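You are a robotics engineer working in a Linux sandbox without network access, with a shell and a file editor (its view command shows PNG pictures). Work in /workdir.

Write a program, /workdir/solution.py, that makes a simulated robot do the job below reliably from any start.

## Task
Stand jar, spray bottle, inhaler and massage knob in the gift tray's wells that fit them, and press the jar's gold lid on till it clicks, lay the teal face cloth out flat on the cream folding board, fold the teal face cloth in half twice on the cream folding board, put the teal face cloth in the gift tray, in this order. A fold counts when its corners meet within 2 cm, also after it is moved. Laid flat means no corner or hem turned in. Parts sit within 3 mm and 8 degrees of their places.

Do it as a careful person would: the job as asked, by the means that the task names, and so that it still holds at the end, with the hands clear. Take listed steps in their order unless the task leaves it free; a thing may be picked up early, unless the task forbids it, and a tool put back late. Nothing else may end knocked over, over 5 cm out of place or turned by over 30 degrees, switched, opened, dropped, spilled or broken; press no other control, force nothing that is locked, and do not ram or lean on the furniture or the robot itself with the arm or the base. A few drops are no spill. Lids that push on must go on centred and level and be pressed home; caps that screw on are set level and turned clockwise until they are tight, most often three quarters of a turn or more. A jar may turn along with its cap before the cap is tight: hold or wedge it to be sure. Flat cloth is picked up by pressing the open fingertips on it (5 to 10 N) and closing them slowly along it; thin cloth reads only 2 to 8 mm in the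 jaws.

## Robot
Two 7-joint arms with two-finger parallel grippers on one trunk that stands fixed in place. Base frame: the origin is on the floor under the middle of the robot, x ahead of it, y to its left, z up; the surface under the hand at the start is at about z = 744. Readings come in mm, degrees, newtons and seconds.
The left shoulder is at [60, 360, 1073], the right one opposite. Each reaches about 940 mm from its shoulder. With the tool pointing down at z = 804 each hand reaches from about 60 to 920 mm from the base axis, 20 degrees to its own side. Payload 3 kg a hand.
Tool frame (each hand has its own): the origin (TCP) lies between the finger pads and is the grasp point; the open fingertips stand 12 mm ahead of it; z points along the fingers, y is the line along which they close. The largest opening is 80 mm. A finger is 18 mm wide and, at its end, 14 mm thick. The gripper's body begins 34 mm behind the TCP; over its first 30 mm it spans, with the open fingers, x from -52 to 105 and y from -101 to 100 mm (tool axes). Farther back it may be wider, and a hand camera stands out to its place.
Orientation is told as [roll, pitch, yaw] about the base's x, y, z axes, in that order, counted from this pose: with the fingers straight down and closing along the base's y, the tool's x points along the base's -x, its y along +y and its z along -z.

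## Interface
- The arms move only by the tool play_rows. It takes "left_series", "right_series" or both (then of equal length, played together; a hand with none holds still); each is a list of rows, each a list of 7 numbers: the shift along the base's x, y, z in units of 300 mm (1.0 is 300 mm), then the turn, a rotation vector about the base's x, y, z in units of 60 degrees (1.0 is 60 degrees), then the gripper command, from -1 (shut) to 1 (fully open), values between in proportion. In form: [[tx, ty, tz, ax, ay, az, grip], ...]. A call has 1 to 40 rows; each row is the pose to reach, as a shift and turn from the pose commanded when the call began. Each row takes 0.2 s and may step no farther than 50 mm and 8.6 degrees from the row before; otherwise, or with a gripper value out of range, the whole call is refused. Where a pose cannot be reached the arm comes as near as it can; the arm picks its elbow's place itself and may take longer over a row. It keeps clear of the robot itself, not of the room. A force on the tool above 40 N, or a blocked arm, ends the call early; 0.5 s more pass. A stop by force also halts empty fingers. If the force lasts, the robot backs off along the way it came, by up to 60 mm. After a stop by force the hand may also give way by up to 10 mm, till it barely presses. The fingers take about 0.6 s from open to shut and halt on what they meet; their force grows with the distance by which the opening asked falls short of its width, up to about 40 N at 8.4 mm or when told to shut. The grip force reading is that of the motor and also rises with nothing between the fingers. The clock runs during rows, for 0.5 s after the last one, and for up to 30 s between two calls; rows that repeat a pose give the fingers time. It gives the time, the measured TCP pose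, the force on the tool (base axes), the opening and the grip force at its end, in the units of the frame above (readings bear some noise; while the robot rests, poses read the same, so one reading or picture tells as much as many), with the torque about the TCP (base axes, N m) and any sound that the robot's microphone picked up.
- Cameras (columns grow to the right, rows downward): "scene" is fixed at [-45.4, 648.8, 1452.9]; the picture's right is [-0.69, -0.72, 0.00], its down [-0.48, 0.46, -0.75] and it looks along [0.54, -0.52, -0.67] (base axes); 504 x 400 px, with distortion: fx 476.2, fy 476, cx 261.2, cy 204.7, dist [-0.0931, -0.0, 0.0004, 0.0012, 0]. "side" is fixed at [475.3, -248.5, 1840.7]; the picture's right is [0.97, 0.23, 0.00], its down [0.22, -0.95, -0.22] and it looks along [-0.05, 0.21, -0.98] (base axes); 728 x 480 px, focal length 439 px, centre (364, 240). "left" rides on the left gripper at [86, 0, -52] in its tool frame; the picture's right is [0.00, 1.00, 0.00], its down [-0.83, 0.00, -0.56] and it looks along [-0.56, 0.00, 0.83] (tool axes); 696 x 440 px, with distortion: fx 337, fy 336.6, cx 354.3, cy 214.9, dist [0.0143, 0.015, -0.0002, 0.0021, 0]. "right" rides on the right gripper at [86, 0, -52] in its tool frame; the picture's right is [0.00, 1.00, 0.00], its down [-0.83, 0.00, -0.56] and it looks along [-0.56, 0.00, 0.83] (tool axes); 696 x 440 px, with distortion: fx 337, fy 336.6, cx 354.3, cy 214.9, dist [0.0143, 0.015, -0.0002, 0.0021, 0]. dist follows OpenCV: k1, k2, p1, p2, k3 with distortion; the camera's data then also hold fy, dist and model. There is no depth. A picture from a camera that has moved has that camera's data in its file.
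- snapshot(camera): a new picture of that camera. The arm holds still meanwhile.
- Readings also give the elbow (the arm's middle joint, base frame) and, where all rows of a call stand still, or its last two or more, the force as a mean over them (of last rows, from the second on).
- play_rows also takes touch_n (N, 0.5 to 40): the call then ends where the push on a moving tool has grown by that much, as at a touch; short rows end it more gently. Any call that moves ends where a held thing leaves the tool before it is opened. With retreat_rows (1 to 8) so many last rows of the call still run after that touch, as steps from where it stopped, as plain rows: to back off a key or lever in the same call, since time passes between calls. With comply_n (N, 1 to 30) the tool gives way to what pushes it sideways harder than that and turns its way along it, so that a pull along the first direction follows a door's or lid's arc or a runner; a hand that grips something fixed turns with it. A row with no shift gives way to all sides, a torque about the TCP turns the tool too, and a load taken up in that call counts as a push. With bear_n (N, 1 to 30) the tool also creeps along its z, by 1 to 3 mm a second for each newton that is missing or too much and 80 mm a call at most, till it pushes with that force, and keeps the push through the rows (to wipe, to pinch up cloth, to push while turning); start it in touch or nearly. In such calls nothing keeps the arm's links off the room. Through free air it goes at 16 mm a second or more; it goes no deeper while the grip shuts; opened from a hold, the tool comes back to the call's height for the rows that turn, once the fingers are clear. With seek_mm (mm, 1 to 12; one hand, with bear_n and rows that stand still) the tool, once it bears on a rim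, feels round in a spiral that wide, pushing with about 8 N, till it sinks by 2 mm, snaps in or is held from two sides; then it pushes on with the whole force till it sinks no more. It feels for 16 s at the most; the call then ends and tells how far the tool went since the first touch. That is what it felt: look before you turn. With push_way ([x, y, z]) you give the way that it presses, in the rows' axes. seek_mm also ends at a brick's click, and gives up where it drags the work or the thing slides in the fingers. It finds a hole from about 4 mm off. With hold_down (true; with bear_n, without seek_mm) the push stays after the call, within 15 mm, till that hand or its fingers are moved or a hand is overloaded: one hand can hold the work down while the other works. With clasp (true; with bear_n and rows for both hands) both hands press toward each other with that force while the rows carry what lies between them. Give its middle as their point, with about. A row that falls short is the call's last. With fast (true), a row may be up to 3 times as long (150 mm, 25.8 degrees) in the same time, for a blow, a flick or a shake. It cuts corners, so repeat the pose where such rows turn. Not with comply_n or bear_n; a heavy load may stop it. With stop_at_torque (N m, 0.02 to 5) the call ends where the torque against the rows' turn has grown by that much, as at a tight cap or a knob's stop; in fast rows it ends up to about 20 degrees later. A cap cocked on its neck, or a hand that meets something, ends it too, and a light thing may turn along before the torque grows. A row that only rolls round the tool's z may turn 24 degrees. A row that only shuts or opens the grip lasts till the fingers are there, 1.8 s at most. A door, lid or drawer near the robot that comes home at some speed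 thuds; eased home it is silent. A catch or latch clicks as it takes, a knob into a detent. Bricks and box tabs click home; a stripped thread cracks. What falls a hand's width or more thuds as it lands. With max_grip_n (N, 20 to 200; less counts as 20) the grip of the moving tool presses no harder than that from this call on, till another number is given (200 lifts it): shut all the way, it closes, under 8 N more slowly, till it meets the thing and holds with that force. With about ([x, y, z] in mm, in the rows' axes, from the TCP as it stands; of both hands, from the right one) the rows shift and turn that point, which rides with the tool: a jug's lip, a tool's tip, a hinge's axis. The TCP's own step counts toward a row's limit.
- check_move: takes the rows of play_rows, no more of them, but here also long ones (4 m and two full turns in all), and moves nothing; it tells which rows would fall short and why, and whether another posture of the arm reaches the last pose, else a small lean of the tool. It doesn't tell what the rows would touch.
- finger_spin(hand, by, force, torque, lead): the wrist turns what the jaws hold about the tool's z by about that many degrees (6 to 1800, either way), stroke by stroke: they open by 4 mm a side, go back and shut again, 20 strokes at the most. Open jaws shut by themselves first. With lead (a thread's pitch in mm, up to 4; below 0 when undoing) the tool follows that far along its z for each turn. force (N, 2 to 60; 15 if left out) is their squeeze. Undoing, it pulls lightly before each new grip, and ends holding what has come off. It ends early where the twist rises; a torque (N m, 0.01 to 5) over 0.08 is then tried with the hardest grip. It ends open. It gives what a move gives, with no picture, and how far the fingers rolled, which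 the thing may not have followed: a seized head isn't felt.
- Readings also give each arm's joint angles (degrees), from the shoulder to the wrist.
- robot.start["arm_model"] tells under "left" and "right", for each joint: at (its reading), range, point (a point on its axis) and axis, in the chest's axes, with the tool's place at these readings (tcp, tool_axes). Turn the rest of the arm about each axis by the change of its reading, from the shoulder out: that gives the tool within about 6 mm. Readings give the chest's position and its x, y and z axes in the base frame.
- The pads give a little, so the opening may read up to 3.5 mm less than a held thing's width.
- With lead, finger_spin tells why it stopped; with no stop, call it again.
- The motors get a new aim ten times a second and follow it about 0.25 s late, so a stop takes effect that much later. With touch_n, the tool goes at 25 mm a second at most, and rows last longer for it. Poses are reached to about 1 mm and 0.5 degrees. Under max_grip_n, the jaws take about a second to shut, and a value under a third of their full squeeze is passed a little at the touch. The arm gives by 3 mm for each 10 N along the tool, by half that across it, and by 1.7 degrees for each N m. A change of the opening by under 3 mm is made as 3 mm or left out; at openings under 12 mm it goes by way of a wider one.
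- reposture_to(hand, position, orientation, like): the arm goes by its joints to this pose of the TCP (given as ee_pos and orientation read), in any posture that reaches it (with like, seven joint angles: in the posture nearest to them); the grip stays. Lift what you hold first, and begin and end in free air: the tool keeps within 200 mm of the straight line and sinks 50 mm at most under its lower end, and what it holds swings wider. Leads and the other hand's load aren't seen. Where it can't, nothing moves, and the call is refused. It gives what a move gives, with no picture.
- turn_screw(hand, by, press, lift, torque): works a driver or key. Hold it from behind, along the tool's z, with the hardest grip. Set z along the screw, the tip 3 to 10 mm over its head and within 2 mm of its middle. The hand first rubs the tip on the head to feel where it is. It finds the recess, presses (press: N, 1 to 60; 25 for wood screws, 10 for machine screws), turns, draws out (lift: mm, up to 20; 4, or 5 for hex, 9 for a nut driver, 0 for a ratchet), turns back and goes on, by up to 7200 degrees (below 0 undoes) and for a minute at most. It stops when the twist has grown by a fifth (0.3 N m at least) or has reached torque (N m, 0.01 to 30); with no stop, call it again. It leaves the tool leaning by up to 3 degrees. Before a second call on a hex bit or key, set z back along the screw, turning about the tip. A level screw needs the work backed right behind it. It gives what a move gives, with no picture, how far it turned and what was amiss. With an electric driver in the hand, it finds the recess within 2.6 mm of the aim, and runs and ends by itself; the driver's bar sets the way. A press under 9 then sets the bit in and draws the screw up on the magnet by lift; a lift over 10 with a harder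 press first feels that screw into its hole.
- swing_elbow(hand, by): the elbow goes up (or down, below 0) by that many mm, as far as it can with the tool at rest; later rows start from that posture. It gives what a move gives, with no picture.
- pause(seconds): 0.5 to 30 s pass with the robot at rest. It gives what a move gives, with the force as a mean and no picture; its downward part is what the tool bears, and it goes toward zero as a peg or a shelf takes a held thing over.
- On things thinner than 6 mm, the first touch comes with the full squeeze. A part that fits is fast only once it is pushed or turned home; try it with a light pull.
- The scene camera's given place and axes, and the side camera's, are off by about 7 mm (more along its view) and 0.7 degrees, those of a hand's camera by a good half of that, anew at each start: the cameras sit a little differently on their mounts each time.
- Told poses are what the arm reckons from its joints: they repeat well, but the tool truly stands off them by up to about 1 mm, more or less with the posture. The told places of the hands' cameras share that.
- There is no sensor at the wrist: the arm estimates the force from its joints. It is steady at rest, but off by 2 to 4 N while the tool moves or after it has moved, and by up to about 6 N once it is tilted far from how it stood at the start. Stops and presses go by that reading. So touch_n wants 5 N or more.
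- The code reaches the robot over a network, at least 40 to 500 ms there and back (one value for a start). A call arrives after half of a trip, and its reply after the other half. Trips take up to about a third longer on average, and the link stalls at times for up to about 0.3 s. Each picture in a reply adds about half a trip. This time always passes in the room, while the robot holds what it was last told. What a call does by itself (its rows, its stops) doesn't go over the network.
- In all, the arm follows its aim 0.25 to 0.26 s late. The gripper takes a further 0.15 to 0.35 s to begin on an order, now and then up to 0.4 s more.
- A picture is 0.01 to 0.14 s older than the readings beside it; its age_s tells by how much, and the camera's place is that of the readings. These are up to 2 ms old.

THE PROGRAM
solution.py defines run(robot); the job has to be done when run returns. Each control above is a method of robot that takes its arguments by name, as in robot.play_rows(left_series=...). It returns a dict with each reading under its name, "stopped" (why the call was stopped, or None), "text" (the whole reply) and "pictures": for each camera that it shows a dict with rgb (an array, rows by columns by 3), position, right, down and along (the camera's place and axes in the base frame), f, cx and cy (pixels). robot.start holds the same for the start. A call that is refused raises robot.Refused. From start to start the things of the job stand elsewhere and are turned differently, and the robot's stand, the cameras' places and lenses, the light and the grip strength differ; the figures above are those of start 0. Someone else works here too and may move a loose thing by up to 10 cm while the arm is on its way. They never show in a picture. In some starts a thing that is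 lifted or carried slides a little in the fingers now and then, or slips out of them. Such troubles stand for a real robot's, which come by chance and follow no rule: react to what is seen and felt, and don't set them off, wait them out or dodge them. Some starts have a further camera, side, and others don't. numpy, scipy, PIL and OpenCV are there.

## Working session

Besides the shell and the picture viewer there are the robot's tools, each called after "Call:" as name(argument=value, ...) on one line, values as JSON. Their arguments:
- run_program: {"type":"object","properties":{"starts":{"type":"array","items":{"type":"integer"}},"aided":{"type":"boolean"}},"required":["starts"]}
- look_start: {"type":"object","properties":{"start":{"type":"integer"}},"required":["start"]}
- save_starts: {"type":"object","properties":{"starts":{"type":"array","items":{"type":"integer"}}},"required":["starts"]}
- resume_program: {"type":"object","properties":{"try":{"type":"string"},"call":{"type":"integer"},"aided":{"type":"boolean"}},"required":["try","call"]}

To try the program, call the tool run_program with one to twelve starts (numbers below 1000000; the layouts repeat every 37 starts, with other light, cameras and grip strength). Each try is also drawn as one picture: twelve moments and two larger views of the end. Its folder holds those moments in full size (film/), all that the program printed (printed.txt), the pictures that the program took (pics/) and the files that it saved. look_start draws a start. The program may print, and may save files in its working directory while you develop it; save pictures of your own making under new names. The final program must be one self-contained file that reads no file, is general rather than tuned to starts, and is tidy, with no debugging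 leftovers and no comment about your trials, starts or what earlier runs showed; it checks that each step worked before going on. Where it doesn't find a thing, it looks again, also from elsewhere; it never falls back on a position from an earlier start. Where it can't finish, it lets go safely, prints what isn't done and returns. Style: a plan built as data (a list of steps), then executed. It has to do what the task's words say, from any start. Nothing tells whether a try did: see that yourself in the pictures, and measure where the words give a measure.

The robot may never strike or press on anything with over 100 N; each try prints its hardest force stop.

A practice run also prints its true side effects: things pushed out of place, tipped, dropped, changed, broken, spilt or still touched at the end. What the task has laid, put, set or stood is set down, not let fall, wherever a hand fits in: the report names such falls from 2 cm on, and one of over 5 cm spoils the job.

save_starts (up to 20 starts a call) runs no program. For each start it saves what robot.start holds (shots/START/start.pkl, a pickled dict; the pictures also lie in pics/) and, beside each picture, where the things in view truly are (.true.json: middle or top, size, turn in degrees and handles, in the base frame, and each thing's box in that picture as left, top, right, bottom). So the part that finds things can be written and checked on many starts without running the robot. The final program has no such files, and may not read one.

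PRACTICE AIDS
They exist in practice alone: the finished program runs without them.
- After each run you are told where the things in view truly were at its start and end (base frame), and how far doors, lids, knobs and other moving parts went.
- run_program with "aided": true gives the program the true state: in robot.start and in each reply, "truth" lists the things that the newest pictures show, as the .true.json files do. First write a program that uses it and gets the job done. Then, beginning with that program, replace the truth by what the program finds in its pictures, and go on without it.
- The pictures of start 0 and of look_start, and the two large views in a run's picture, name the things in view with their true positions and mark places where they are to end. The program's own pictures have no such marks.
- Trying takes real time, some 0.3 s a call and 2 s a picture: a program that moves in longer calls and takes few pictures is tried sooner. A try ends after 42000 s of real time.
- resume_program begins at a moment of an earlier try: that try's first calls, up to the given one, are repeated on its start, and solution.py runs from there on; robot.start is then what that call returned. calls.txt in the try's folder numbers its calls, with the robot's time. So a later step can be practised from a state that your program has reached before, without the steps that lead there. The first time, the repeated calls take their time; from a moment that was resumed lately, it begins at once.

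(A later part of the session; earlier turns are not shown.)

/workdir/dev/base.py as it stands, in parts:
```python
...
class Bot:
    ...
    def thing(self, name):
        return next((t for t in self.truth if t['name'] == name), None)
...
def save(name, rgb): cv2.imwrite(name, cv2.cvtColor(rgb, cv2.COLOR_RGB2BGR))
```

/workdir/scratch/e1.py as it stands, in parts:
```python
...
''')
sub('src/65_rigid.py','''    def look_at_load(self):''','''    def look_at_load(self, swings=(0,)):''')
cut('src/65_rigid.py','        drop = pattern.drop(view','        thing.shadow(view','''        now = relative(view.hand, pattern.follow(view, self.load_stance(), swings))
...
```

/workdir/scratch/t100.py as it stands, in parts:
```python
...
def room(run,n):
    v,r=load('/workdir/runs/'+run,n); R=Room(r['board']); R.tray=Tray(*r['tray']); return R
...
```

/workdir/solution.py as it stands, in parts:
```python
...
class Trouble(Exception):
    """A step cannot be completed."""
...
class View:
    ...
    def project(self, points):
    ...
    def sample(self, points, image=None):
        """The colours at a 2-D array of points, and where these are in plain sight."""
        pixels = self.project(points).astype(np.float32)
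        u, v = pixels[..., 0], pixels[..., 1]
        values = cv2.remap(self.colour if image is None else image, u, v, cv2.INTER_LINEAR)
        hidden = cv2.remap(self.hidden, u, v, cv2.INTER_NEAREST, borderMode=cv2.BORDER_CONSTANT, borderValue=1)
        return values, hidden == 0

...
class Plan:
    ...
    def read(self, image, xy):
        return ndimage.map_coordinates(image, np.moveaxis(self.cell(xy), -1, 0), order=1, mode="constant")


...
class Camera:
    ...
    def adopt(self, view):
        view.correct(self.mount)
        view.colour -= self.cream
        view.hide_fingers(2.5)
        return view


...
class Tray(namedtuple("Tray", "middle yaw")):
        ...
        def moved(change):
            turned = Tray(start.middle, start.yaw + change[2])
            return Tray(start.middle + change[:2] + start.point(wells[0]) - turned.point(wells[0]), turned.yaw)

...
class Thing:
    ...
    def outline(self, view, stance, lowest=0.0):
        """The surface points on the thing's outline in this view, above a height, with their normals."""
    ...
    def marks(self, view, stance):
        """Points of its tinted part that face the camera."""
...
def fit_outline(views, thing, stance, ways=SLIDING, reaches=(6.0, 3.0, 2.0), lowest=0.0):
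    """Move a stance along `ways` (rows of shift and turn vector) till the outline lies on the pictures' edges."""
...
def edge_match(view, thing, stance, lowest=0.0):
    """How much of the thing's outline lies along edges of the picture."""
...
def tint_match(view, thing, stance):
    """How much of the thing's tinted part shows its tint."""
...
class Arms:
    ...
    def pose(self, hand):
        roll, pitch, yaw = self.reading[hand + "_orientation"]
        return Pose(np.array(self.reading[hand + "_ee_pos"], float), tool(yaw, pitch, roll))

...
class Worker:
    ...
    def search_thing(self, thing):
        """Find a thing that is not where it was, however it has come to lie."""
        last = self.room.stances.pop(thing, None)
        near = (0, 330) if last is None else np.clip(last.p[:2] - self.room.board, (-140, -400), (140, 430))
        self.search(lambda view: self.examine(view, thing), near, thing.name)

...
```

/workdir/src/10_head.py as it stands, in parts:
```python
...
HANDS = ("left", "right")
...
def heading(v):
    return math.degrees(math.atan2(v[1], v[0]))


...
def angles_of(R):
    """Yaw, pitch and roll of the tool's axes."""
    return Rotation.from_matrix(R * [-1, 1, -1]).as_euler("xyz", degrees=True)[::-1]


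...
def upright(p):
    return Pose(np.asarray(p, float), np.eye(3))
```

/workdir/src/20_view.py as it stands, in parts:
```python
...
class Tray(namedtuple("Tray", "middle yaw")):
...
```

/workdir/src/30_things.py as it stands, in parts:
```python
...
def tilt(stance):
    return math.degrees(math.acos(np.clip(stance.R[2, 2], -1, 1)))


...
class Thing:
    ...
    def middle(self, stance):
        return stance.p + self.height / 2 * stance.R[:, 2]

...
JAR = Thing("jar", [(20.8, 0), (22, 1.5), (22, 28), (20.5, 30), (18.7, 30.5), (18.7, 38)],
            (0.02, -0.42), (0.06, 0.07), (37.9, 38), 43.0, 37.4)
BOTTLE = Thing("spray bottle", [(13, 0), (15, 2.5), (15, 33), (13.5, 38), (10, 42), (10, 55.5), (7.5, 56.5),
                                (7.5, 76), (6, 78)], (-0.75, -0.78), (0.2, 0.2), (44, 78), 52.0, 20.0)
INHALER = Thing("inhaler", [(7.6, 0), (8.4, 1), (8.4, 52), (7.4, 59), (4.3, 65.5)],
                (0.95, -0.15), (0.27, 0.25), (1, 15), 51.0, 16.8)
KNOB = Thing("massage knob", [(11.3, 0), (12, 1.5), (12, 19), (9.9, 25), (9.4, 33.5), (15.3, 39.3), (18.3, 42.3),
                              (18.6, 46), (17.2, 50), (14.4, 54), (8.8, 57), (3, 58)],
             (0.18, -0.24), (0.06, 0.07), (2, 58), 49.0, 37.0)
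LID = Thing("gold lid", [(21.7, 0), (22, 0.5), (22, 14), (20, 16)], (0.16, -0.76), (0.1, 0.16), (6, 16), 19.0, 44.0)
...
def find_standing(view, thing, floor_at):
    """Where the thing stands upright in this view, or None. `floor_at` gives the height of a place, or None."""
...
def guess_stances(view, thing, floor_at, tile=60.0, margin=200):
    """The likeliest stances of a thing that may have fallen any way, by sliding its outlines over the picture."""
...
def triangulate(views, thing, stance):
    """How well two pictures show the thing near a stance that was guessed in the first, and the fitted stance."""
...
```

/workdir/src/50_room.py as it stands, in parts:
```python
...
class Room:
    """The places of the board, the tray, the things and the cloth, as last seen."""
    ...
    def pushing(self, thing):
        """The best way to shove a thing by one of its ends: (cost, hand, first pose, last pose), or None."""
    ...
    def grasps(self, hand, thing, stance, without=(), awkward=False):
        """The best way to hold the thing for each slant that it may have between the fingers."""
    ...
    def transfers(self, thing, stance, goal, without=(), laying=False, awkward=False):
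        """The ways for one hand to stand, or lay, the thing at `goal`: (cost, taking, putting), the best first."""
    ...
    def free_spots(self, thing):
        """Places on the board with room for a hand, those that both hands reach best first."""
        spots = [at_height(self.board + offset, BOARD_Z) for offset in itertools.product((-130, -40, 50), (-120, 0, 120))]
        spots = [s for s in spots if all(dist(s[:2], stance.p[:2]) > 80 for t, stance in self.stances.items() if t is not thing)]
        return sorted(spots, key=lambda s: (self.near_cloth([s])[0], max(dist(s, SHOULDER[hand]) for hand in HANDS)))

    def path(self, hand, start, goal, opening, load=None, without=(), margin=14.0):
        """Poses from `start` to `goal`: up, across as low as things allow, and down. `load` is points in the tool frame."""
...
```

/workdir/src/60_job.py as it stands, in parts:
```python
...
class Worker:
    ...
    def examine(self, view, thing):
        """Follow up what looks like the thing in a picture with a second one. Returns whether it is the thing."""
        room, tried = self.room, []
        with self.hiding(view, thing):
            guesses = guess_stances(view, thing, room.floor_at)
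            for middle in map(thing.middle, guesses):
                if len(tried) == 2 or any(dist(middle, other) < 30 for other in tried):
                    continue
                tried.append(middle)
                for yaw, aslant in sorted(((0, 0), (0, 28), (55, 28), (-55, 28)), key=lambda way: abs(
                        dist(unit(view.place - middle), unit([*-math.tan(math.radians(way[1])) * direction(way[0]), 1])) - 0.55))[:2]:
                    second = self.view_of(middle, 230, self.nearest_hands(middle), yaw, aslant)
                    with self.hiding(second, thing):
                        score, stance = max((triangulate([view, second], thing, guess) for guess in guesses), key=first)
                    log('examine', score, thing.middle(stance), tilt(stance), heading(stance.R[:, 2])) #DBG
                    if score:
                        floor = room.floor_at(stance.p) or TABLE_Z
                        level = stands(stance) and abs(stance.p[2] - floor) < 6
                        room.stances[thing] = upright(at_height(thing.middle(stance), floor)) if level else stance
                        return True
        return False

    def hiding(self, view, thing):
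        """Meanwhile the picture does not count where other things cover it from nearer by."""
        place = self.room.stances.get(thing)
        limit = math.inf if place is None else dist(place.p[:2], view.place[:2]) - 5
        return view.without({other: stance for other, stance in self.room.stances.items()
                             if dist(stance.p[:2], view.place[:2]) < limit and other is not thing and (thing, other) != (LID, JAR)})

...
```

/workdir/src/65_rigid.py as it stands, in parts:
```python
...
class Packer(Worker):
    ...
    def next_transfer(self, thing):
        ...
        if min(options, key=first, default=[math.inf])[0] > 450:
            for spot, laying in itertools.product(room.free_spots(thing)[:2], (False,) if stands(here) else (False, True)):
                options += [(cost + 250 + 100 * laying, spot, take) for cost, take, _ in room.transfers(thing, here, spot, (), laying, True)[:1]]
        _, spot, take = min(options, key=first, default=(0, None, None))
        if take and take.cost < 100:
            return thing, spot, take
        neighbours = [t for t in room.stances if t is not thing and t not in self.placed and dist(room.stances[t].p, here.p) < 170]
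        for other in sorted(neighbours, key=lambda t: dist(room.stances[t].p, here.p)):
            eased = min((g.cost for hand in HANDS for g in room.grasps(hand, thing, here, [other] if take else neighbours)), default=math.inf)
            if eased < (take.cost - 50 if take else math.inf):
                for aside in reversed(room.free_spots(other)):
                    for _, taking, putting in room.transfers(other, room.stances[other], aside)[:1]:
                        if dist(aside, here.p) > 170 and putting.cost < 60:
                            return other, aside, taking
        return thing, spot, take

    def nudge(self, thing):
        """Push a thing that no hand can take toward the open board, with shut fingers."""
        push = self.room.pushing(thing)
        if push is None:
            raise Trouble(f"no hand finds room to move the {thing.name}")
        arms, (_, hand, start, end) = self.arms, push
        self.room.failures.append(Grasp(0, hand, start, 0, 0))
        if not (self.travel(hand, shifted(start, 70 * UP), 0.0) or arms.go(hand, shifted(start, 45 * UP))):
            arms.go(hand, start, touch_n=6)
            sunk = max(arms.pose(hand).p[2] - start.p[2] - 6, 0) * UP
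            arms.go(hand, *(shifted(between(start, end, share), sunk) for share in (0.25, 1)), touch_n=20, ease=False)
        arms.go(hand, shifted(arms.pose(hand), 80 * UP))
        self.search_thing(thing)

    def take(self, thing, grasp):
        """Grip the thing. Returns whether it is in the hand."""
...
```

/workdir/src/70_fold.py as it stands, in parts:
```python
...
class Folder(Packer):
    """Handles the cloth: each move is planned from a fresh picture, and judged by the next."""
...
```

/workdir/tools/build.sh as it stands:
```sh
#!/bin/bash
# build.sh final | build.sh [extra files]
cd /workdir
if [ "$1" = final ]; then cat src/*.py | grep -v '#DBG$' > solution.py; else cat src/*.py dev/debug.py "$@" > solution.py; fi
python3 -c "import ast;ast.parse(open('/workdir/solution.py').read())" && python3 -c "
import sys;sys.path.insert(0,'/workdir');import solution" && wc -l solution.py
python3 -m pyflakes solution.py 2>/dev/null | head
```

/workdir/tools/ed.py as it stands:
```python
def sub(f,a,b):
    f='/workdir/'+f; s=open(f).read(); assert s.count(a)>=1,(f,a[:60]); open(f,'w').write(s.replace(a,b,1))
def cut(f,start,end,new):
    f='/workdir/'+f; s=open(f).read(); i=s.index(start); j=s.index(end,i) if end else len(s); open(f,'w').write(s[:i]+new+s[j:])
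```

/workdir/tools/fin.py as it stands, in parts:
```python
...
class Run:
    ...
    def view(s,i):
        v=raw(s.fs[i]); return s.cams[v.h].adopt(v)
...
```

View /workdir/scratch/m163.png

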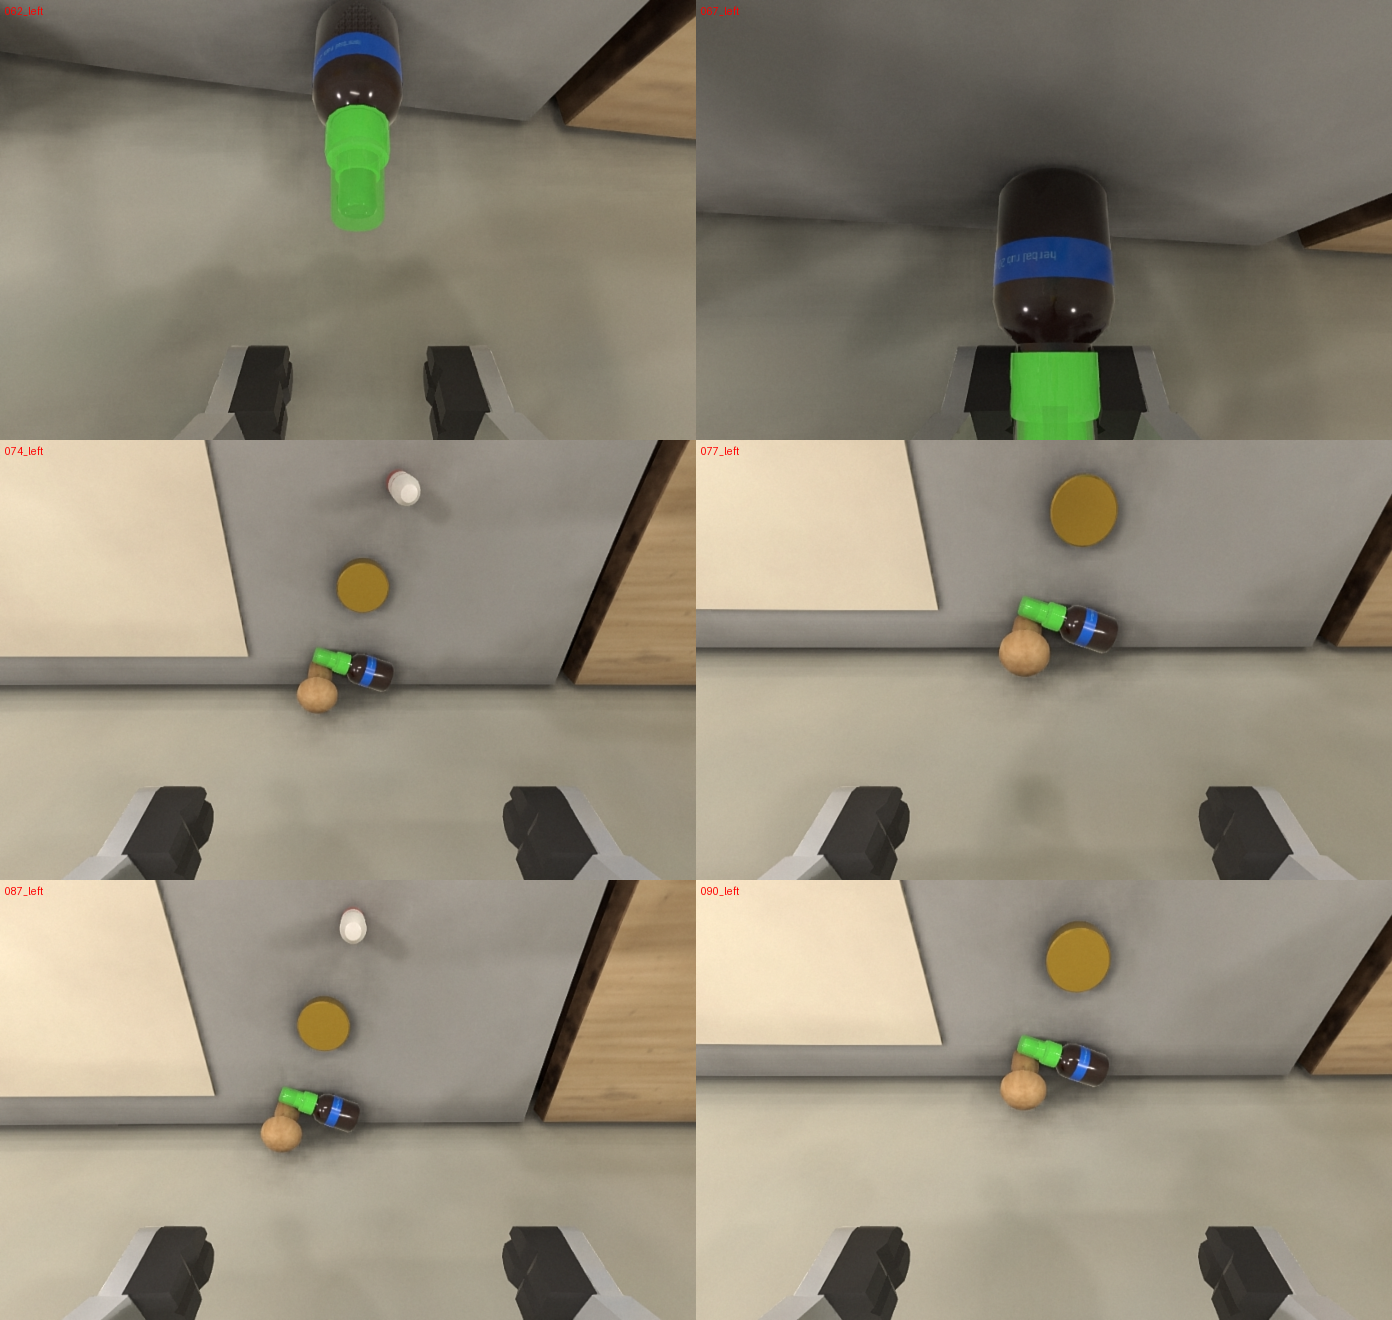

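```bash
cd /workdir; cat > scratch/t138.py <<'E'
import sys,time; sys.path.insert(0,'/workdir/tools'); sys.path.insert(0,'/workdir/scratch')
from fin import *
r=Run('055_start163'); print(r.board)
def state(i):
    w=Folder.__new__(Folder); w.room=room=Room(r.board); w.placed={JAR}; w.load=None
    room.tray=Tray(np.array([621.,-225.]),80.)
    room.stances={JAR:upright((512,-277,744)),INHALER:upright((601,448,740)),KNOB:upright((772,382,740)),LID:upright((681,423,740))}
    vs=[r.view(i),r.view(i+1)]
    with w.hiding(vs[0],BOTTLE):
        g=guess_stances(vs[0],BOTTLE,room.floor_at)
        sc,st=max((triangulate(vs,BOTTLE,x) for x in g),key=first)
    room.stances[BOTTLE]=st
    print(round(sc,2),'foot',st.p.round(),'mid',BOTTLE.middle(st).round(),'head',round(heading(st.R[:,2])),'tilt',round(tilt(st)))
    return w
def show(p):
    if p is None: return None
    c,h,s,e=p; return round(c),h,s.p.round(),(e.p-s.p).round(),angles_of(s.R).round()
if __name__=='__main__':
  n=len(r.fs)
  for i in (n-4,n-2):
    w=state(i); room=w.room
    t=time.time(); print(' push',show(room.pushing(BOTTLE)),round(time.time()-t))
    print(' knob out',[ (round(c),g.hand) for c,g,_ in room.transfers(KNOB,room.stances[KNOB],room.free_spots(KNOB)[-1])[:2]])
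    del room.stances[KNOB]
    print(' push w/o knob',show(room.pushing(BOTTLE)))
    del room.stances[LID]
    print(' push w/o lid',show(room.pushing(BOTTLE)))
    print(' awkward',[round(g.cost) for h in HANDS for g in room.grasps(h,BOTTLE,room.stances[BOTTLE],awkward=True)])
E
python3 scratch/t138.py
```

```text
[571.95 125.94]
2.56 foot [778. 452. 754.] mid [763. 415. 755.] head -113 tilt 89
 push (860, 'left', array([767., 434., 776.]), array([-29., -17.,   0.]), array([  0., -30.,   0.])) 13
 knob out [(225, 'left'), (230, 'left')]
 push w/o knob (258, 'left', array([763., 394., 773.]), array([-49.,   0.,   0.]), array([  0., -22.,   0.]))
 push w/o lid (159, 'left', array([763., 394., 773.]), array([-49.,   0.,   0.]), array([  0., -30.,   0.]))
 awkward []
2.56 foot [782. 450. 751.] mid [765. 415. 754.] head -116 tilt 86
 push None 11
 knob out [(165, 'left'), (183, 'left')]
 push w/o knob (268, 'left', array([763., 394., 773.]), array([-49.,   0.,   0.]), array([  0., -22.,   0.]))
 push w/o lid (160, 'left', array([763., 394., 774.]), array([-49.,   0.,   0.]), array([  0., -30.,   0.]))
 awkward []
```

```bash
cd /workdir; python3 - <<'E'
import sys; sys.path.insert(0,'tools')
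from ed import *
sub('src/65_rigid.py','''            eased = min((g.cost for hand in HANDS for g in room.grasps(hand, thing, here, [other] if take else neighbours)), default=math.inf)
            if eased < (take.cost - 50 if take else math.inf):
''','''            if take is None or any(eased.cost < take.cost - 50 for hand in HANDS for eased in room.grasps(hand, thing, here, [other])):
''')
sub('src/65_rigid.py','''        if push is None:
            raise Trouble(''','''        if push is None:
            self.search_thing(thing)
            raise Trouble(''')
E
cat > scratch/t139.py <<'E'
import sys,time; sys.path.insert(0,'/workdir/scratch')
from t138 import *
w=state(len(r.fs)-4); room=w.room
for _ in range(4):
    t=time.time(); moved,spot,g=w.next_transfer(BOTTLE); print(moved.name,spot,g and (round(g.cost),g.hand,angles_of(g.pose.R).round()),round(time.time()-t))
    if g is None: print(show(room.pushing(BOTTLE))); break
    room.stances[moved]=upright(spot)
E
python3 scratch/t139.py; tools/build.sh final; cp solution.py scratch/final_v3.py
python3 - <<'E'
s=open('/workdir/solution.py').read()
s+='''

PLAN = PLAN[:3]
_next, _nudge = Folder.next_transfer, Folder.nudge
def next_transfer(self, thing):
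    m, spot, g = r = _next(self, thing)
    st = self.room.stances[thing]
    print(round(self.arms.reading["clock"]), thing.name, thing.middle(st).round(), round(tilt(st)), round(heading(st.R[:, 2])), "->", m.name, spot, g and (round(g.cost), g.hand, angles_of(g.pose.R).round()))
    return r
Folder.next_transfer = next_transfer
'''
open('/workdir/solution.py','w').write(s)
E
```

```text
[571.95 125.94]
2.56 foot [778. 452. 754.] mid [763. 415. 755.] head -113 tilt 89
massage knob [621.95 245.94 744.  ] (202, 'left', array([ 10., -40.,  -0.])) 8
gold lid [531.95 245.94 744.  ] (25, 'left', array([10.,  0.,  0.])) 7
spray bottle None None 7
(159, 'left', array([763., 394., 773.]), array([-49.,   0.,   0.]), array([  0., -30.,   0.]))
2362 solution.py
```

Call:
resume_program(try="055_start163", call=61)

```text
start 163: the program ran to its end; ended at 1265 s after 342 calls; force stops 0; side effects: none; picture: runs/056_start163/film.png
truly, at the start (base frame, mm): brown gift tray middle [622.0, -225.0, 755.0], turned 80.0 degrees; green balm jar middle [671.0, 527.0, 759.0], turned 26.0 degrees; sealed spray bottle middle [759.0, 534.0, 779.0], turned 23.0 degrees; white inhaler stick middle [601.0, 448.0, 773.0], turned -37.0 degrees; wooden massage knob middle [772.0, 382.0, 769.0], turned 133.0 degrees; gold lid middle [681.0, 423.0, 748.0], turned 88.0 degrees; teal face cloth middle [450.0, 458.0, 760.0], its own corners [[556.0, 475.0, 748.0], [478.0, 393.0, 743.0], [422.0, 336.0, 746.0], [491.0, 527.0, 771.0]], 31% lying open; cream folding board top [572.0, 125.0, 744.0], turned -90.0 degrees; gift tray top [654.0, -230.0, 744.0], turned 80.0 degrees
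truly, at the end (base frame, mm): brown gift tray middle [621.0, -225.0, 755.0], turned 80.0 degrees; green balm jar middle [512.0, -277.0, 763.0], turned -42.0 degrees; sealed spray bottle middle [522.0, -226.0, 783.0], turned -56.0 degrees; white inhaler stick middle [601.0, 448.0, 773.0], turned -37.0 degrees; wooden massage knob middle [772.0, 383.0, 769.0], turned 137.0 degrees; gold lid middle [621.0, 245.0, 752.0], turned 69.0 degrees; teal face cloth middle [450.0, 458.0, 760.0], its own corners [[556.0, 475.0, 748.0], [478.0, 393.0, 743.0], [422.0, 336.0, 746.0], [491.0, 527.0, 771.0]], 31% lying open; cream folding board top [572.0, 125.0, 744.0], turned -90.0 degrees; gift tray top [653.0, -231.0, 744.0], turned 80.0 degrees; purple roll-on box middle [429.0, -503.0, 781.0], turned 0.0 degrees; blue spray box middle [425.0, -435.0, 781.0], turned 0.0 degrees; yellow balm box middle [425.0, -571.0, 781.0], turned 0.0 degrees; red inhaler box middle [429.0, -639.0, 781.0], turned 0.0 degrees; open bottle of rub middle [285.0, 736.0, 771.0], turned 51.0 degrees; open bottle of rub middle [225.0, 736.0, 771.0], turned 4.0 degrees; open bottle of rub middle [285.0, 794.0, 771.0], turned -168.0 degrees
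Could not find the board, the tray and the things: the gift tray was not found
308 spray bottle [763. 413. 754.] 89 -113 -> massage knob [622.17742558 244.10024658 744.        ] (181, 'left', array([  0., -32.,   0.]))
Could not stand the spray bottle in its well: the massage knob was not found
639 spray bottle [764. 414. 754.] 89 -113 -> gold lid [622.17742558 244.10024658 744.        ] (25, 'left', array([10.,  0.,  0.]))
666 spray bottle [764. 412. 754.] 89 -111 -> spray bottle None None
694 spray bottle [762. 413. 756.] 86 -115 -> spray bottle None None
726 spray bottle [763. 413. 755.] 86 -115 -> spray bottle None None
761 spray bottle [762. 413. 756.] 85 -115 -> spray bottle None None
795 spray bottle [763. 413. 754.] 88 -113 -> spray bottle None None
835 spray bottle [763. 413. 755.] 85 -115 -> spray bottle None None
875 spray bottle [763. 413. 754.] 86 -114 -> spray bottle None None
922 spray bottle [763. 413. 754.] 87 -113 -> spray bottle None None
969 spray bottle [763. 413. 755.] 87 -114 -> spray bottle None None
1017 spray bottle [763. 413. 755.] 86 -115 -> spray bottle None None
1064 spray bottle [763. 413. 754.] 87 -114 -> spray bottle None None
1111 spray bottle [763. 413. 755.] 87 -114 -> spray bottle None None
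1158 spray bottle [763. 413. 755.] 85 -115 -> spray bottle None None
1204 spray bottle [733. 389. 753.] 88 -112 -> spray bottle [532.17742558   4.10024658 744.        ] (195, 'left', array([-134.,   50.,   -0.]))
1236 spray bottle [532.   4. 783.] 0 0 -> spray bottle None (0, 'left', array([-40.,   0.,   0.]))
Could not stand the spray bottle in its well: the spray bottle did not get to its place
```

```bash
cd /workdir; sed -n 135,300p src/30_things.py; grep snapshot runs/056_start163/calls.txt | awk '{printf "%s:%s ", $1,$2}'; echo; ls runs/056_start163/pics | grep png | tr '\n' ' '
```

```text
        middle = thing.middle(stance)
        effect = np.hstack([normals, np.cross(points - middle, normals)]) @ ways.T
        amount = np.zeros(len(ways))
        for tolerance in (reach, reach / 2, reach / 4, reach / 5):
            weight = np.minimum(sharp / 0.06, 1) / (1 + ((offsets - effect @ amount) / tolerance) ** 2) ** 2
            amount = np.linalg.solve((effect.T * weight) @ effect + 0.5 * np.eye(len(ways)), (effect.T * weight) @ offsets)
        move = amount @ ways
        swing = Rotation.from_rotvec(move[3:]).as_matrix()
        stance = Pose(middle + move[:3] + swing @ (stance.p - middle), swing @ stance.R)
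    return stance


def grain_along(view, points, normals):
    """The grain that a picture has where it shows this outline."""
    u, v = (view.project(points + 0.5 * normals) - view.project(points)).T
    return np.column_stack([u * u - v * v, 2 * u * v]) / (u * u + v * v + 1e-9)[:, None]


def edge_match(view, thing, stance, lowest=0.0):
    """How much of the thing's outline lies along edges of the picture."""
    points, normals = thing.outline(view, stance, lowest)
    if len(points) < 20:
        return 0.0
    nearby = points[:, None] + normals[:, None] * view.pixel_size(stance.p) * [[-1], [0], [1]]
    grain, seen = view.sample(nearby, view.grain)
    hits = (grain * grain_along(view, points, normals)[:, None]).sum(-1).max(1) > 0.4
    bare = likeness(view.sample((points - 3 * normals * view.pixel_size(stance.p))[None])[0][0], *TEAL) < 0.5
    counted = seen.all(1) & bare
    return float(hits[counted].sum() / max(counted.sum(), 0.3 * len(points), 0.5 * seen.all(1).sum()))


class Pattern:
    """The edges that a picture shows on and round a thing, kept in the thing's own frame."""

    def __init__(self, view, thing, stance):
        slopes = view.slopes
        own = cv2.dilate(thing.shadow(view, stance, np.zeros_like(view.hidden)), disc(3))
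        cells = np.argwhere((own > 0) & (view.hidden == 0) & (np.linalg.norm(slopes, axis=-1) > 0.5))
        cells = cells[::max(len(cells) // 1500, 1)]
        surface, normals = thing.surface @ stance.R.T + stance.p, thing.normals @ stance.R.T
        surface = surface[((view.place - surface) * normals).sum(-1) > 0]
        nearest = surface[cKDTree(view.project(surface)).query(cells[:, ::-1], k=4)[1]]
        depths = ((nearest - view.place) @ view.axes[:, 2]).min(1)
        self.points = (view.place + view.rays(cells[:, ::-1]) * depths[:, None] - stance.p) @ stance.R
        self.slopes = slopes[tuple(cells.T)]

    def follow(self, view, stance, swings):
        """Where a held thing has got to from this stance, by a slide along its axis and one of these turns between the jaws."""
        drops, found = np.arange(-4, 22, 0.5), []
        for swing in swings:
            R = turn(view.hand.R[:, 1], swing)
            swung = Pose(view.hand.p + R @ (stance.p - view.hand.p), R @ stance.R)
            slopes, seen = view.sample(self.points @ swung.R.T + swung.p - drops[:, None, None] * swung.R[:, 2], view.slopes)
            scores = ((slopes * self.slopes).sum(-1) ** 2 * seen).sum(1)
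            drop = drops[scores.argmax()]
            found.append((scores.max() * (0.96 if swing else 1), shifted(swung, -drop * (abs(drop) > 1.5) * swung.R[:, 2])))
        return max(found, key=first)[1]


def tint_match(view, thing, stance):
    """How much of the thing's tinted part shows its tint."""
    points = thing.marks(view, stance)
    if not len(points):
        return 0.0
    values, seen = view.sample(points[None])
    return float((likeness(values, thing.tint, thing.spread)[seen] > 0.3).sum() / max(seen.sum(), 0.4 * len(points)))


def tinted_pixels(view, thing):
    mask = (likeness(view.colour, thing.tint, thing.spread) > 0.3) & (view.hidden == 0)
    return cv2.morphologyEx(mask.astype(np.uint8), cv2.MORPH_OPEN, np.ones((2, 2), np.uint8))


def confirm(view, thing, stance, ways=SLIDING):
    """How well the picture shows the thing near this stance, and the fitted stance; or 0 and None."""
    stance = fit_outline([view], thing, stance, ways)
    edges, tinted = edge_match(view, thing, stance), tint_match(view, thing, stance)
    return (edges * tinted, stance) if edges > 0.72 and tinted > 0.35 else (0, None)


def find_standing(view, thing, floor_at):
    """Where the thing stands upright in this view, or None. `floor_at` gives the height of a place, or None."""
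    _, _, stats, middles = cv2.connectedComponentsWithStats(tinted_pixels(view, thing))
    found = [(0, None)]
    for area, middle in sorted(zip(stats[1:, cv2.CC_STAT_AREA], middles[1:]), key=first)[-25:]:
        xy = view.on_plane(middle, TABLE_Z + np.mean(thing.tinted))[0]
        floor = floor_at(xy)
        marks = [] if floor is None or area < 15 else thing.marks(view, upright([*xy, floor]))
        if len(marks) < 5:
            continue
        hull = cv2.convexHull(view.project(marks).astype(np.float32))
        if 0.25 < area / max(cv2.contourArea(hull), 1.0) < 3.0:
            height = marks[:, 2].mean()
            xy = xy + view.on_plane(middle, height)[0] - view.on_plane(hull.mean(0), height)[0]
            found.append(confirm(view, thing, upright([*xy, floor])))
    return max(found, key=first)[1]


ATTITUDES = [turn(UP, yaw) @ turn((0, 1, 0), angle)
             for angle, step in ((0, 360), (45, 30), (90, 15), (135, 60), (158, 45), (180, 360)) for yaw in range(0, 360, step)]


def guess_stances(view, thing, floor_at, tile=60.0, margin=200):
    """The likeliest stances of a thing that may have fallen any way, by sliding its outlines over the picture."""
    tinted = tinted_pixels(view, thing)
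    if not tinted.any():
        return []
    places = view.on_plane(np.argwhere(tinted)[:, ::-1], TABLE_Z + 20)
    tiles, counts = np.unique(np.round(places / tile) * tile, axis=0, return_counts=True)
    maps = np.dstack([cv2.GaussianBlur(view.grain * (view.hidden == 0)[..., None], (0, 0), 1.5), cv2.dilate(tinted, disc(2))])
    maps = np.pad(maps, ((margin, margin), (margin, margin), (0, 0)))
    found = []
    for xy, R in itertools.product(tiles[counts > 12], ATTITUDES):
        floor = next(filter(None, map(floor_at, xy + tile / 2 * np.vstack([(0, 0), ring(4)]))), None)
        if floor is None:
            continue
        stance = thing.resting(R, xy - (np.mean(thing.tinted) - thing.height / 2) * R[:2, 2], floor)
        (points, normals), marks = thing.outline(view, stance), thing.marks(view, stance)
        if len(points) < 20 or len(marks) < 5:
            continue
        points, normals, marks = (a[::max(len(a) // count, 1)] for a, count in ((points, 60), (normals, 60), (marks, 15)))
        reach = min(round(0.6 * tile / view.pixel_size(stance.p)), 60)
        steps = np.arange(-reach, reach + 1, 2)
        shifts = np.stack(np.meshgrid(steps, steps), -1).reshape(-1, 1, 2)

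        def under(spots):
            u, v = (np.round(view.project(spots)).astype(int) + shifts + margin).T
            return maps[v.clip(0, maps.shape[0] - 1), u.clip(0, maps.shape[1] - 1)]

        scores = np.einsum("psk,pk->s", under(points)[..., :2], grain_along(view, points, normals)) / len(points)
        scores *= np.minimum(under(marks)[..., 2].mean(0) / 0.6, 1)
        middle = thing.middle(stance)
        place = view.on_plane(view.project(middle) + shifts[scores.argmax()], middle[2])[0]
        found.append((scores.max(), shifted(stance, at_height(place - middle[:2], 0))))
    fitted = [fit_outline([view], thing, stance, TUMBLING[[0, 1, 3, 4, 5]], (5.0, 4.0, 3.0, 2.0))
              for score, stance in sorted(found, key=first)[-12:] if score > 0.15]
    rated = [(edge_match(view, thing, s), s) for s in fitted if tint_match(view, thing, s) > 0.3]
    return [stance for edges, stance in sorted(rated, key=first)[::-1] if edges > 0.6]


def triangulate(views, thing, stance):
    """How well two pictures show the thing near a stance that was guessed in the first, and the fitted stance."""
    def rated(fitted, bonus):
        edges = [edge_match(view, thing, fitted) for view in views]
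        tinted = np.mean([tint_match(view, thing, fitted) for view in views])
        likely = min(edges) > 0.6 and sum(edges) > 1.4 and tinted > 0.3 and thing.bottom(fitted) > TABLE_Z - 8
        return likely * (sum(edges) + tinted + bonus), fitted

    ray = thing.middle(stance) - views[0].place
    stance = max((shifted(stance, ray / ray[2] * rise) for rise in range(-18, 55, 3)),
                 key=lambda s: edge_match(views[1], thing, s) * min(tint_match(views[1], thing, s) + 0.2, 0.6))
    reaches = (6.0, 5.0, 4.0, 3.0, 2.0, 2.0)
    stance = fit_outline(views, thing, stance, TUMBLING, reaches)
    found = [rated(stance, 0)]
    if tilt(stance) < 35:       # a slight tilt is hard to tell from above, and rarer than none
        level = upright(thing.middle(stance) - thing.height / 2 * UP)
        found.append(rated(fit_outline(views, thing, level, TUMBLING[:3], reaches), 0.15))
    return max(found, key=first)
2:1.8 3:2.0 6:7.2 8:10.4 11:19.6 13:22.7 15:32.3 17:37.4 21:42.0 27:52.6 29:59.5 32:72.6 36:77.3 38:81.2 43:86.9 46:91.6 49:99.5 53:104.8 59:112.8 61:121.3 63:125.1 64:125.3 67:130.2 69:134.0 72:143.3 74:146.3 77:158.9 79:161.4 81:164.6 84:173.9 86:176.9 88:180.6 90:182.6 92:185.5 94:187.5 97:194.7 99:197.2 101:200.3 104:208.6 106:211.7 108:215.2 110:217.2 112:220.1 114:223.2 116:227.3 117:227.4 120:232.6 122:235.7 125:244.4 127:247.4 129:254.0 131:256.3 133:258.2 135:260.3 137:262.9 139:265.0 141:267.7 143:269.9 146:277.4 148:283.0 151:291.4 153:297.7 154:300.1 157:307.7 160:326.3 163:329.8 165:338.0 167:350.3 169:352.4 171:356.2 173:361.0 175:369.2 177:371.8 179:381.1 182:396.1 184:422.8 187:456.6 189:468.3 191:471.6 193:475.5 195:485.9 197:488.4 199:492.8 201:499.7 203:503.9 205:507.3 207:517.5 209:521.2 211:528.0 214:546.8 216:574.9 218:580.2 220:584.6 222:590.0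 224:594.6 226:626.5 231:638.8 234:654.1 238:658.5 240:661.5 252:687.6 254:694.5 262:720.7 264:726.3 272:755.0 274:761.4 282:788.6 284:794.6 292:829.1 294:835.4 302:868.7 304:875.3 312:915.4 314:921.8 322:962.7 324:969.3 332:1010.7 334:1016.9 342:1057.5 344:1064.0 352:1105.0 354:1110.9 362:1152.3 364:1158.2 372:1201.1 374:1204.3 376:1222.5 380:1227.2 382:1231.9 388:1240.1 392:1245.6 394:1248.7 399:1254.5 402:1259.1 
078_left.png 080_left.png 081_right.png 085_right.png 087_right.png 091_left.png 094_left.png 098_right.png 100_right.png 103_right.png 107_left.png 109_left.png 111_left.png 113_left.png 116_left.png 118_left.png 121_right.png 124_right.png 126_right.png 130_left.png 132_left.png 134_left.png 136_left.png 139_left.png 141_left.png 143_left.png 144_right.png 148_right.png 150_right.png 153_left.png 156_left.png 158_left.png 160_left.png 162_left.png 164_left.png 167_left.png 169_left.png 171_left.png 173_left.png 177_right.png 179_right.png 182_left.png 185_left.png 186_right.png 189_right.png 193_left.png 196_left.png 198_left.png 201_left.png 203_left.png 205_left.png 207_left.png 210_left.png 212_left.png 214_left.png 218_right.png 221_right.png 225_left.png 227_left.png 229_left.png 231_left.png 234_left.png 236_left.png 238_left.png 240_left.png 242_left.png 244_left.png 247_left.png 249_left.png 251_left.png 255_right.png 257_right.png 260_right.png 262_right.png 264_right.png 266_right.png 269_right.png 274_right.png 277_left.png 281_left.png 284_left.png 296_left.png 298_left.png 307_left.png 309_left.png 318_left.png 320_left.png 328_left.png 331_left.png 339_left.png 341_left.png 350_left.png 352_left.png 361_left.png 363_left.png 372_left.png 374_left.png 383_left.png 385_left.png 393_left.png 396_left.png 404_left.png 406_left.png 415_left.png 417_left.png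 425_left.png 428_left.png 430_left.png 434_left.png 436_left.png 442_left.png 446_left.png 448_left.png 453_left.png 456_left.png 
```

```bash
cd /workdir; cp scratch/final_v2.py solution.py; cat > scratch/t140.py <<'E'
import sys,time; sys.path.insert(0,'/workdir/scratch')
from t138 import *
from PIL import Image
w=state(len(r.fs)-4); room=w.room
ims=[]
for f in ('193_left','196_left','198_left','201_left'):
    v=raw('/workdir/runs/056_start163/pics/'+f+'.png'); 
    if f=='193_left': v.opening=53
    v=r.cams[v.h].adopt(v)
    st=room.stances[KNOB]
    with w.hiding(v,KNOB):
        s=fit_outline([v],KNOB,st); a=(round(edge_match(v,KNOB,s),2),round(tint_match(v,KNOB,s),2),s.p.round())
    s=fit_outline([v],KNOB,st); b=(round(edge_match(v,KNOB,s),2),round(tint_match(v,KNOB,s),2))
    vals,seen=v.sample(KNOB.marks(v,s)[None])
    print(f,'hidden',a,'plain',b,'tint',np.median(vals[seen],0).round(2))
    im=v.rgb.copy()
    for u,q in v.project(KNOB.outline(v,s)[0]).astype(int): cv2.circle(im,(u,q),0,(255,0,0))
    ims.append(im)
Image.fromarray(np.vstack([np.hstack(ims[:2]),np.hstack(ims[2:])])).save('scratch/k163.png')
E
timeout 200 python3 scratch/t140.py
```

```text
[571.95 125.94]
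2.56 foot [778. 452. 754.] mid [763. 415. 755.] head -113 tilt 89
193_left hidden (0.87, 0.89, array([775., 384., 740.])) plain (0.87, 0.89) tint [ 0.18 -0.25 -0.72]
196_left hidden (0.82, 0.91, array([774., 384., 740.])) plain (0.82, 0.91) tint [ 0.16 -0.24 -0.48]
198_left hidden (0.92, 0.93, array([774., 383., 740.])) plain (0.77, 0.86) tint [ 0.16 -0.25 -0.44]
201_left hidden (0.83, 0.93, array([773., 383., 740.])) plain (0.73, 0.82) tint [ 0.16 -0.26 -0.71]
```

View /workdir/scratch/k163.png

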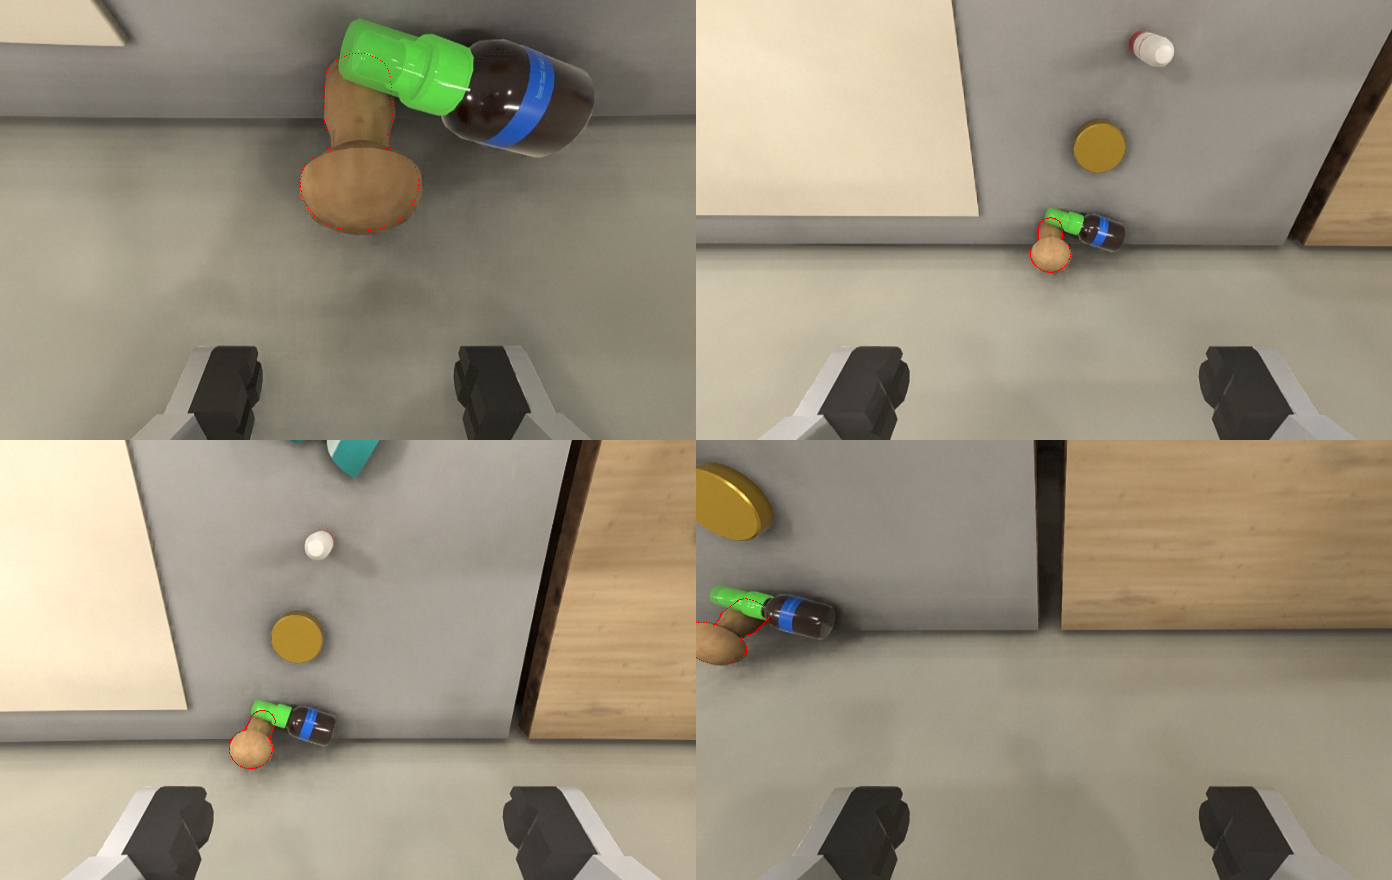

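```bash
cd /workdir; cat > scratch/t141.py <<'E'
import sys,time; sys.path.insert(0,'/workdir/scratch')
from t138 import *
w=state(len(r.fs)-4); room=w.room
del room.stances[KNOB]
def V(f):
    v=raw('/workdir/runs/056_start163/pics/'+f+'.png'); return r.cams[v.h].adopt(v)
for f in sys.argv[1:]:
    v=V(f); t=time.time()
    s=find_standing(v,KNOB,room.floor_at); print(f,'standing',s and s.p.round())
    with w.hiding(v,KNOB):
        s=find_standing(v,KNOB,room.floor_at); print('  hidden standing',s and s.p.round())
        g=guess_stances(v,KNOB,room.floor_at)
        print('  guesses',[(KNOB.middle(s).round().tolist(),round(tilt(s)),round(edge_match(v,KNOB,s),2)) for s in g][:6],round(time.time()-t))
E
(timeout 100 python3 scratch/t141.py 193_left 196_left > scratch/a.txt &  timeout 100 python3 scratch/t141.py 198_left 189_right 182_left > scratch/b.txt; wait); cat scratch/a.txt scratch/b.txt
```

```text
[571.95 125.94]
2.56 foot [778. 452. 754.] mid [763. 415. 755.] head -113 tilt 89
193_left standing None
  hidden standing [774. 384. 740.]
  guesses [] 8
196_left standing [774. 384. 740.]
  hidden standing [774. 384. 740.]
  guesses [([791.0, 384.0, 768.0], 50, 1.0), ([785.0, 385.0, 768.0], 134, 0.99), ([789.0, 383.0, 769.0], 148, 0.98), ([785.0, 386.0, 768.0], 134, 0.97), ([789.0, 383.0, 769.0], 149, 0.97), ([787.0, 380.0, 768.0], 43, 0.94)] 7
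[571.95 125.94]
2.56 foot [778. 452. 754.] mid [763. 415. 755.] head -113 tilt 89
198_left standing [774. 383. 740.]
  hidden standing [774. 383. 740.]
  guesses [([787.0, 378.0, 768.0], 137, 0.95), ([774.0, 383.0, 769.0], 2, 0.92), ([788.0, 379.0, 768.0], 136, 0.91), ([784.0, 374.0, 768.0], 44, 0.87), ([788.0, 375.0, 768.0], 51, 0.87), ([788.0, 381.0, 768.0], 44, 0.86)] 10
189_right standing None
  hidden standing None
  guesses [([510.0, -235.0, 789.0], 40, 0.6)] 27
182_left standing [780. 381. 740.]
  hidden standing [774. 383. 740.]
  guesses [([791.0, 382.0, 768.0], 42, 0.99), ([789.0, 375.0, 768.0], 45, 0.97), ([790.0, 377.0, 768.0], 132, 0.92), ([774.0, 383.0, 769.0], 0, 0.9), ([771.0, 384.0, 768.0], 41, 0.84), ([771.0, 384.0, 768.0], 41, 0.83)] 15
```

```bash
cd /workdir; python3 - <<'E'
import sys; sys.path.insert(0,'tools')
from ed import *
sub('src/60_job.py','''            guesses = guess_stances(view, thing, room.floor_at)
''','''            standing = find_standing(view, thing, room.floor_at)
            guesses = guess_stances(view, thing, room.floor_at) + ([] if standing is None else [standing])
''')
E
cat > scratch/t142.py <<'E'
import sys,time; sys.path.insert(0,'/workdir/scratch')
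from t138 import *
w=state(len(r.fs)-4); room=w.room
def V(f):
    v=raw('/workdir/runs/056_start163/pics/'+f+'.png'); return r.cams[v.h].adopt(v)
thing={'k':KNOB,'b':BOTTLE}[sys.argv[1]]
del room.stances[thing]
it=iter(sys.argv[3:]); w.view_of=lambda *a,**k: V(next(it))
ok=w.examine(V(sys.argv[2]),thing); s=room.stances.get(thing)
print(thing.name,ok,s and (thing.middle(s).round(),round(tilt(s))))
E
(timeout 100 python3 scratch/t142.py k 196_left 198_left 201_left > scratch/a.txt 2>&1 &  timeout 100 python3 scratch/t142.py b 196_left 198_left 201_left > scratch/b.txt 2>&1; wait); tail -n1 scratch/a.txt scratch/b.txt; tools/build.sh final; cp solution.py scratch/final_v3.py; diff scratch/final_v2.py solution.py
```

```text
==> scratch/a.txt <==
massage knob True (array([773., 384., 769.]), 0)

==> scratch/b.txt <==
spray bottle True (array([763., 415., 753.]), 85)
2363 solution.py
1488c1488,1489
<             guesses = guess_stances(view, thing, room.floor_at)
---
>             standing = find_standing(view, thing, room.floor_at)
>             guesses = guess_stances(view, thing, room.floor_at) + ([] if standing is None else [standing])
1633,1634c1634
<             eased = min((g.cost for hand in HANDS for g in room.grasps(hand, thing, here, [other] if take else neighbours)), default=math.inf)
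<             if eased < (take.cost - 50 if take else math.inf):
---
>             if take is None or any(eased.cost < take.cost - 50 for hand in HANDS for eased in room.grasps(hand, thing, here, [other])):
1644a1645
>             self.search_thing(thing)
```

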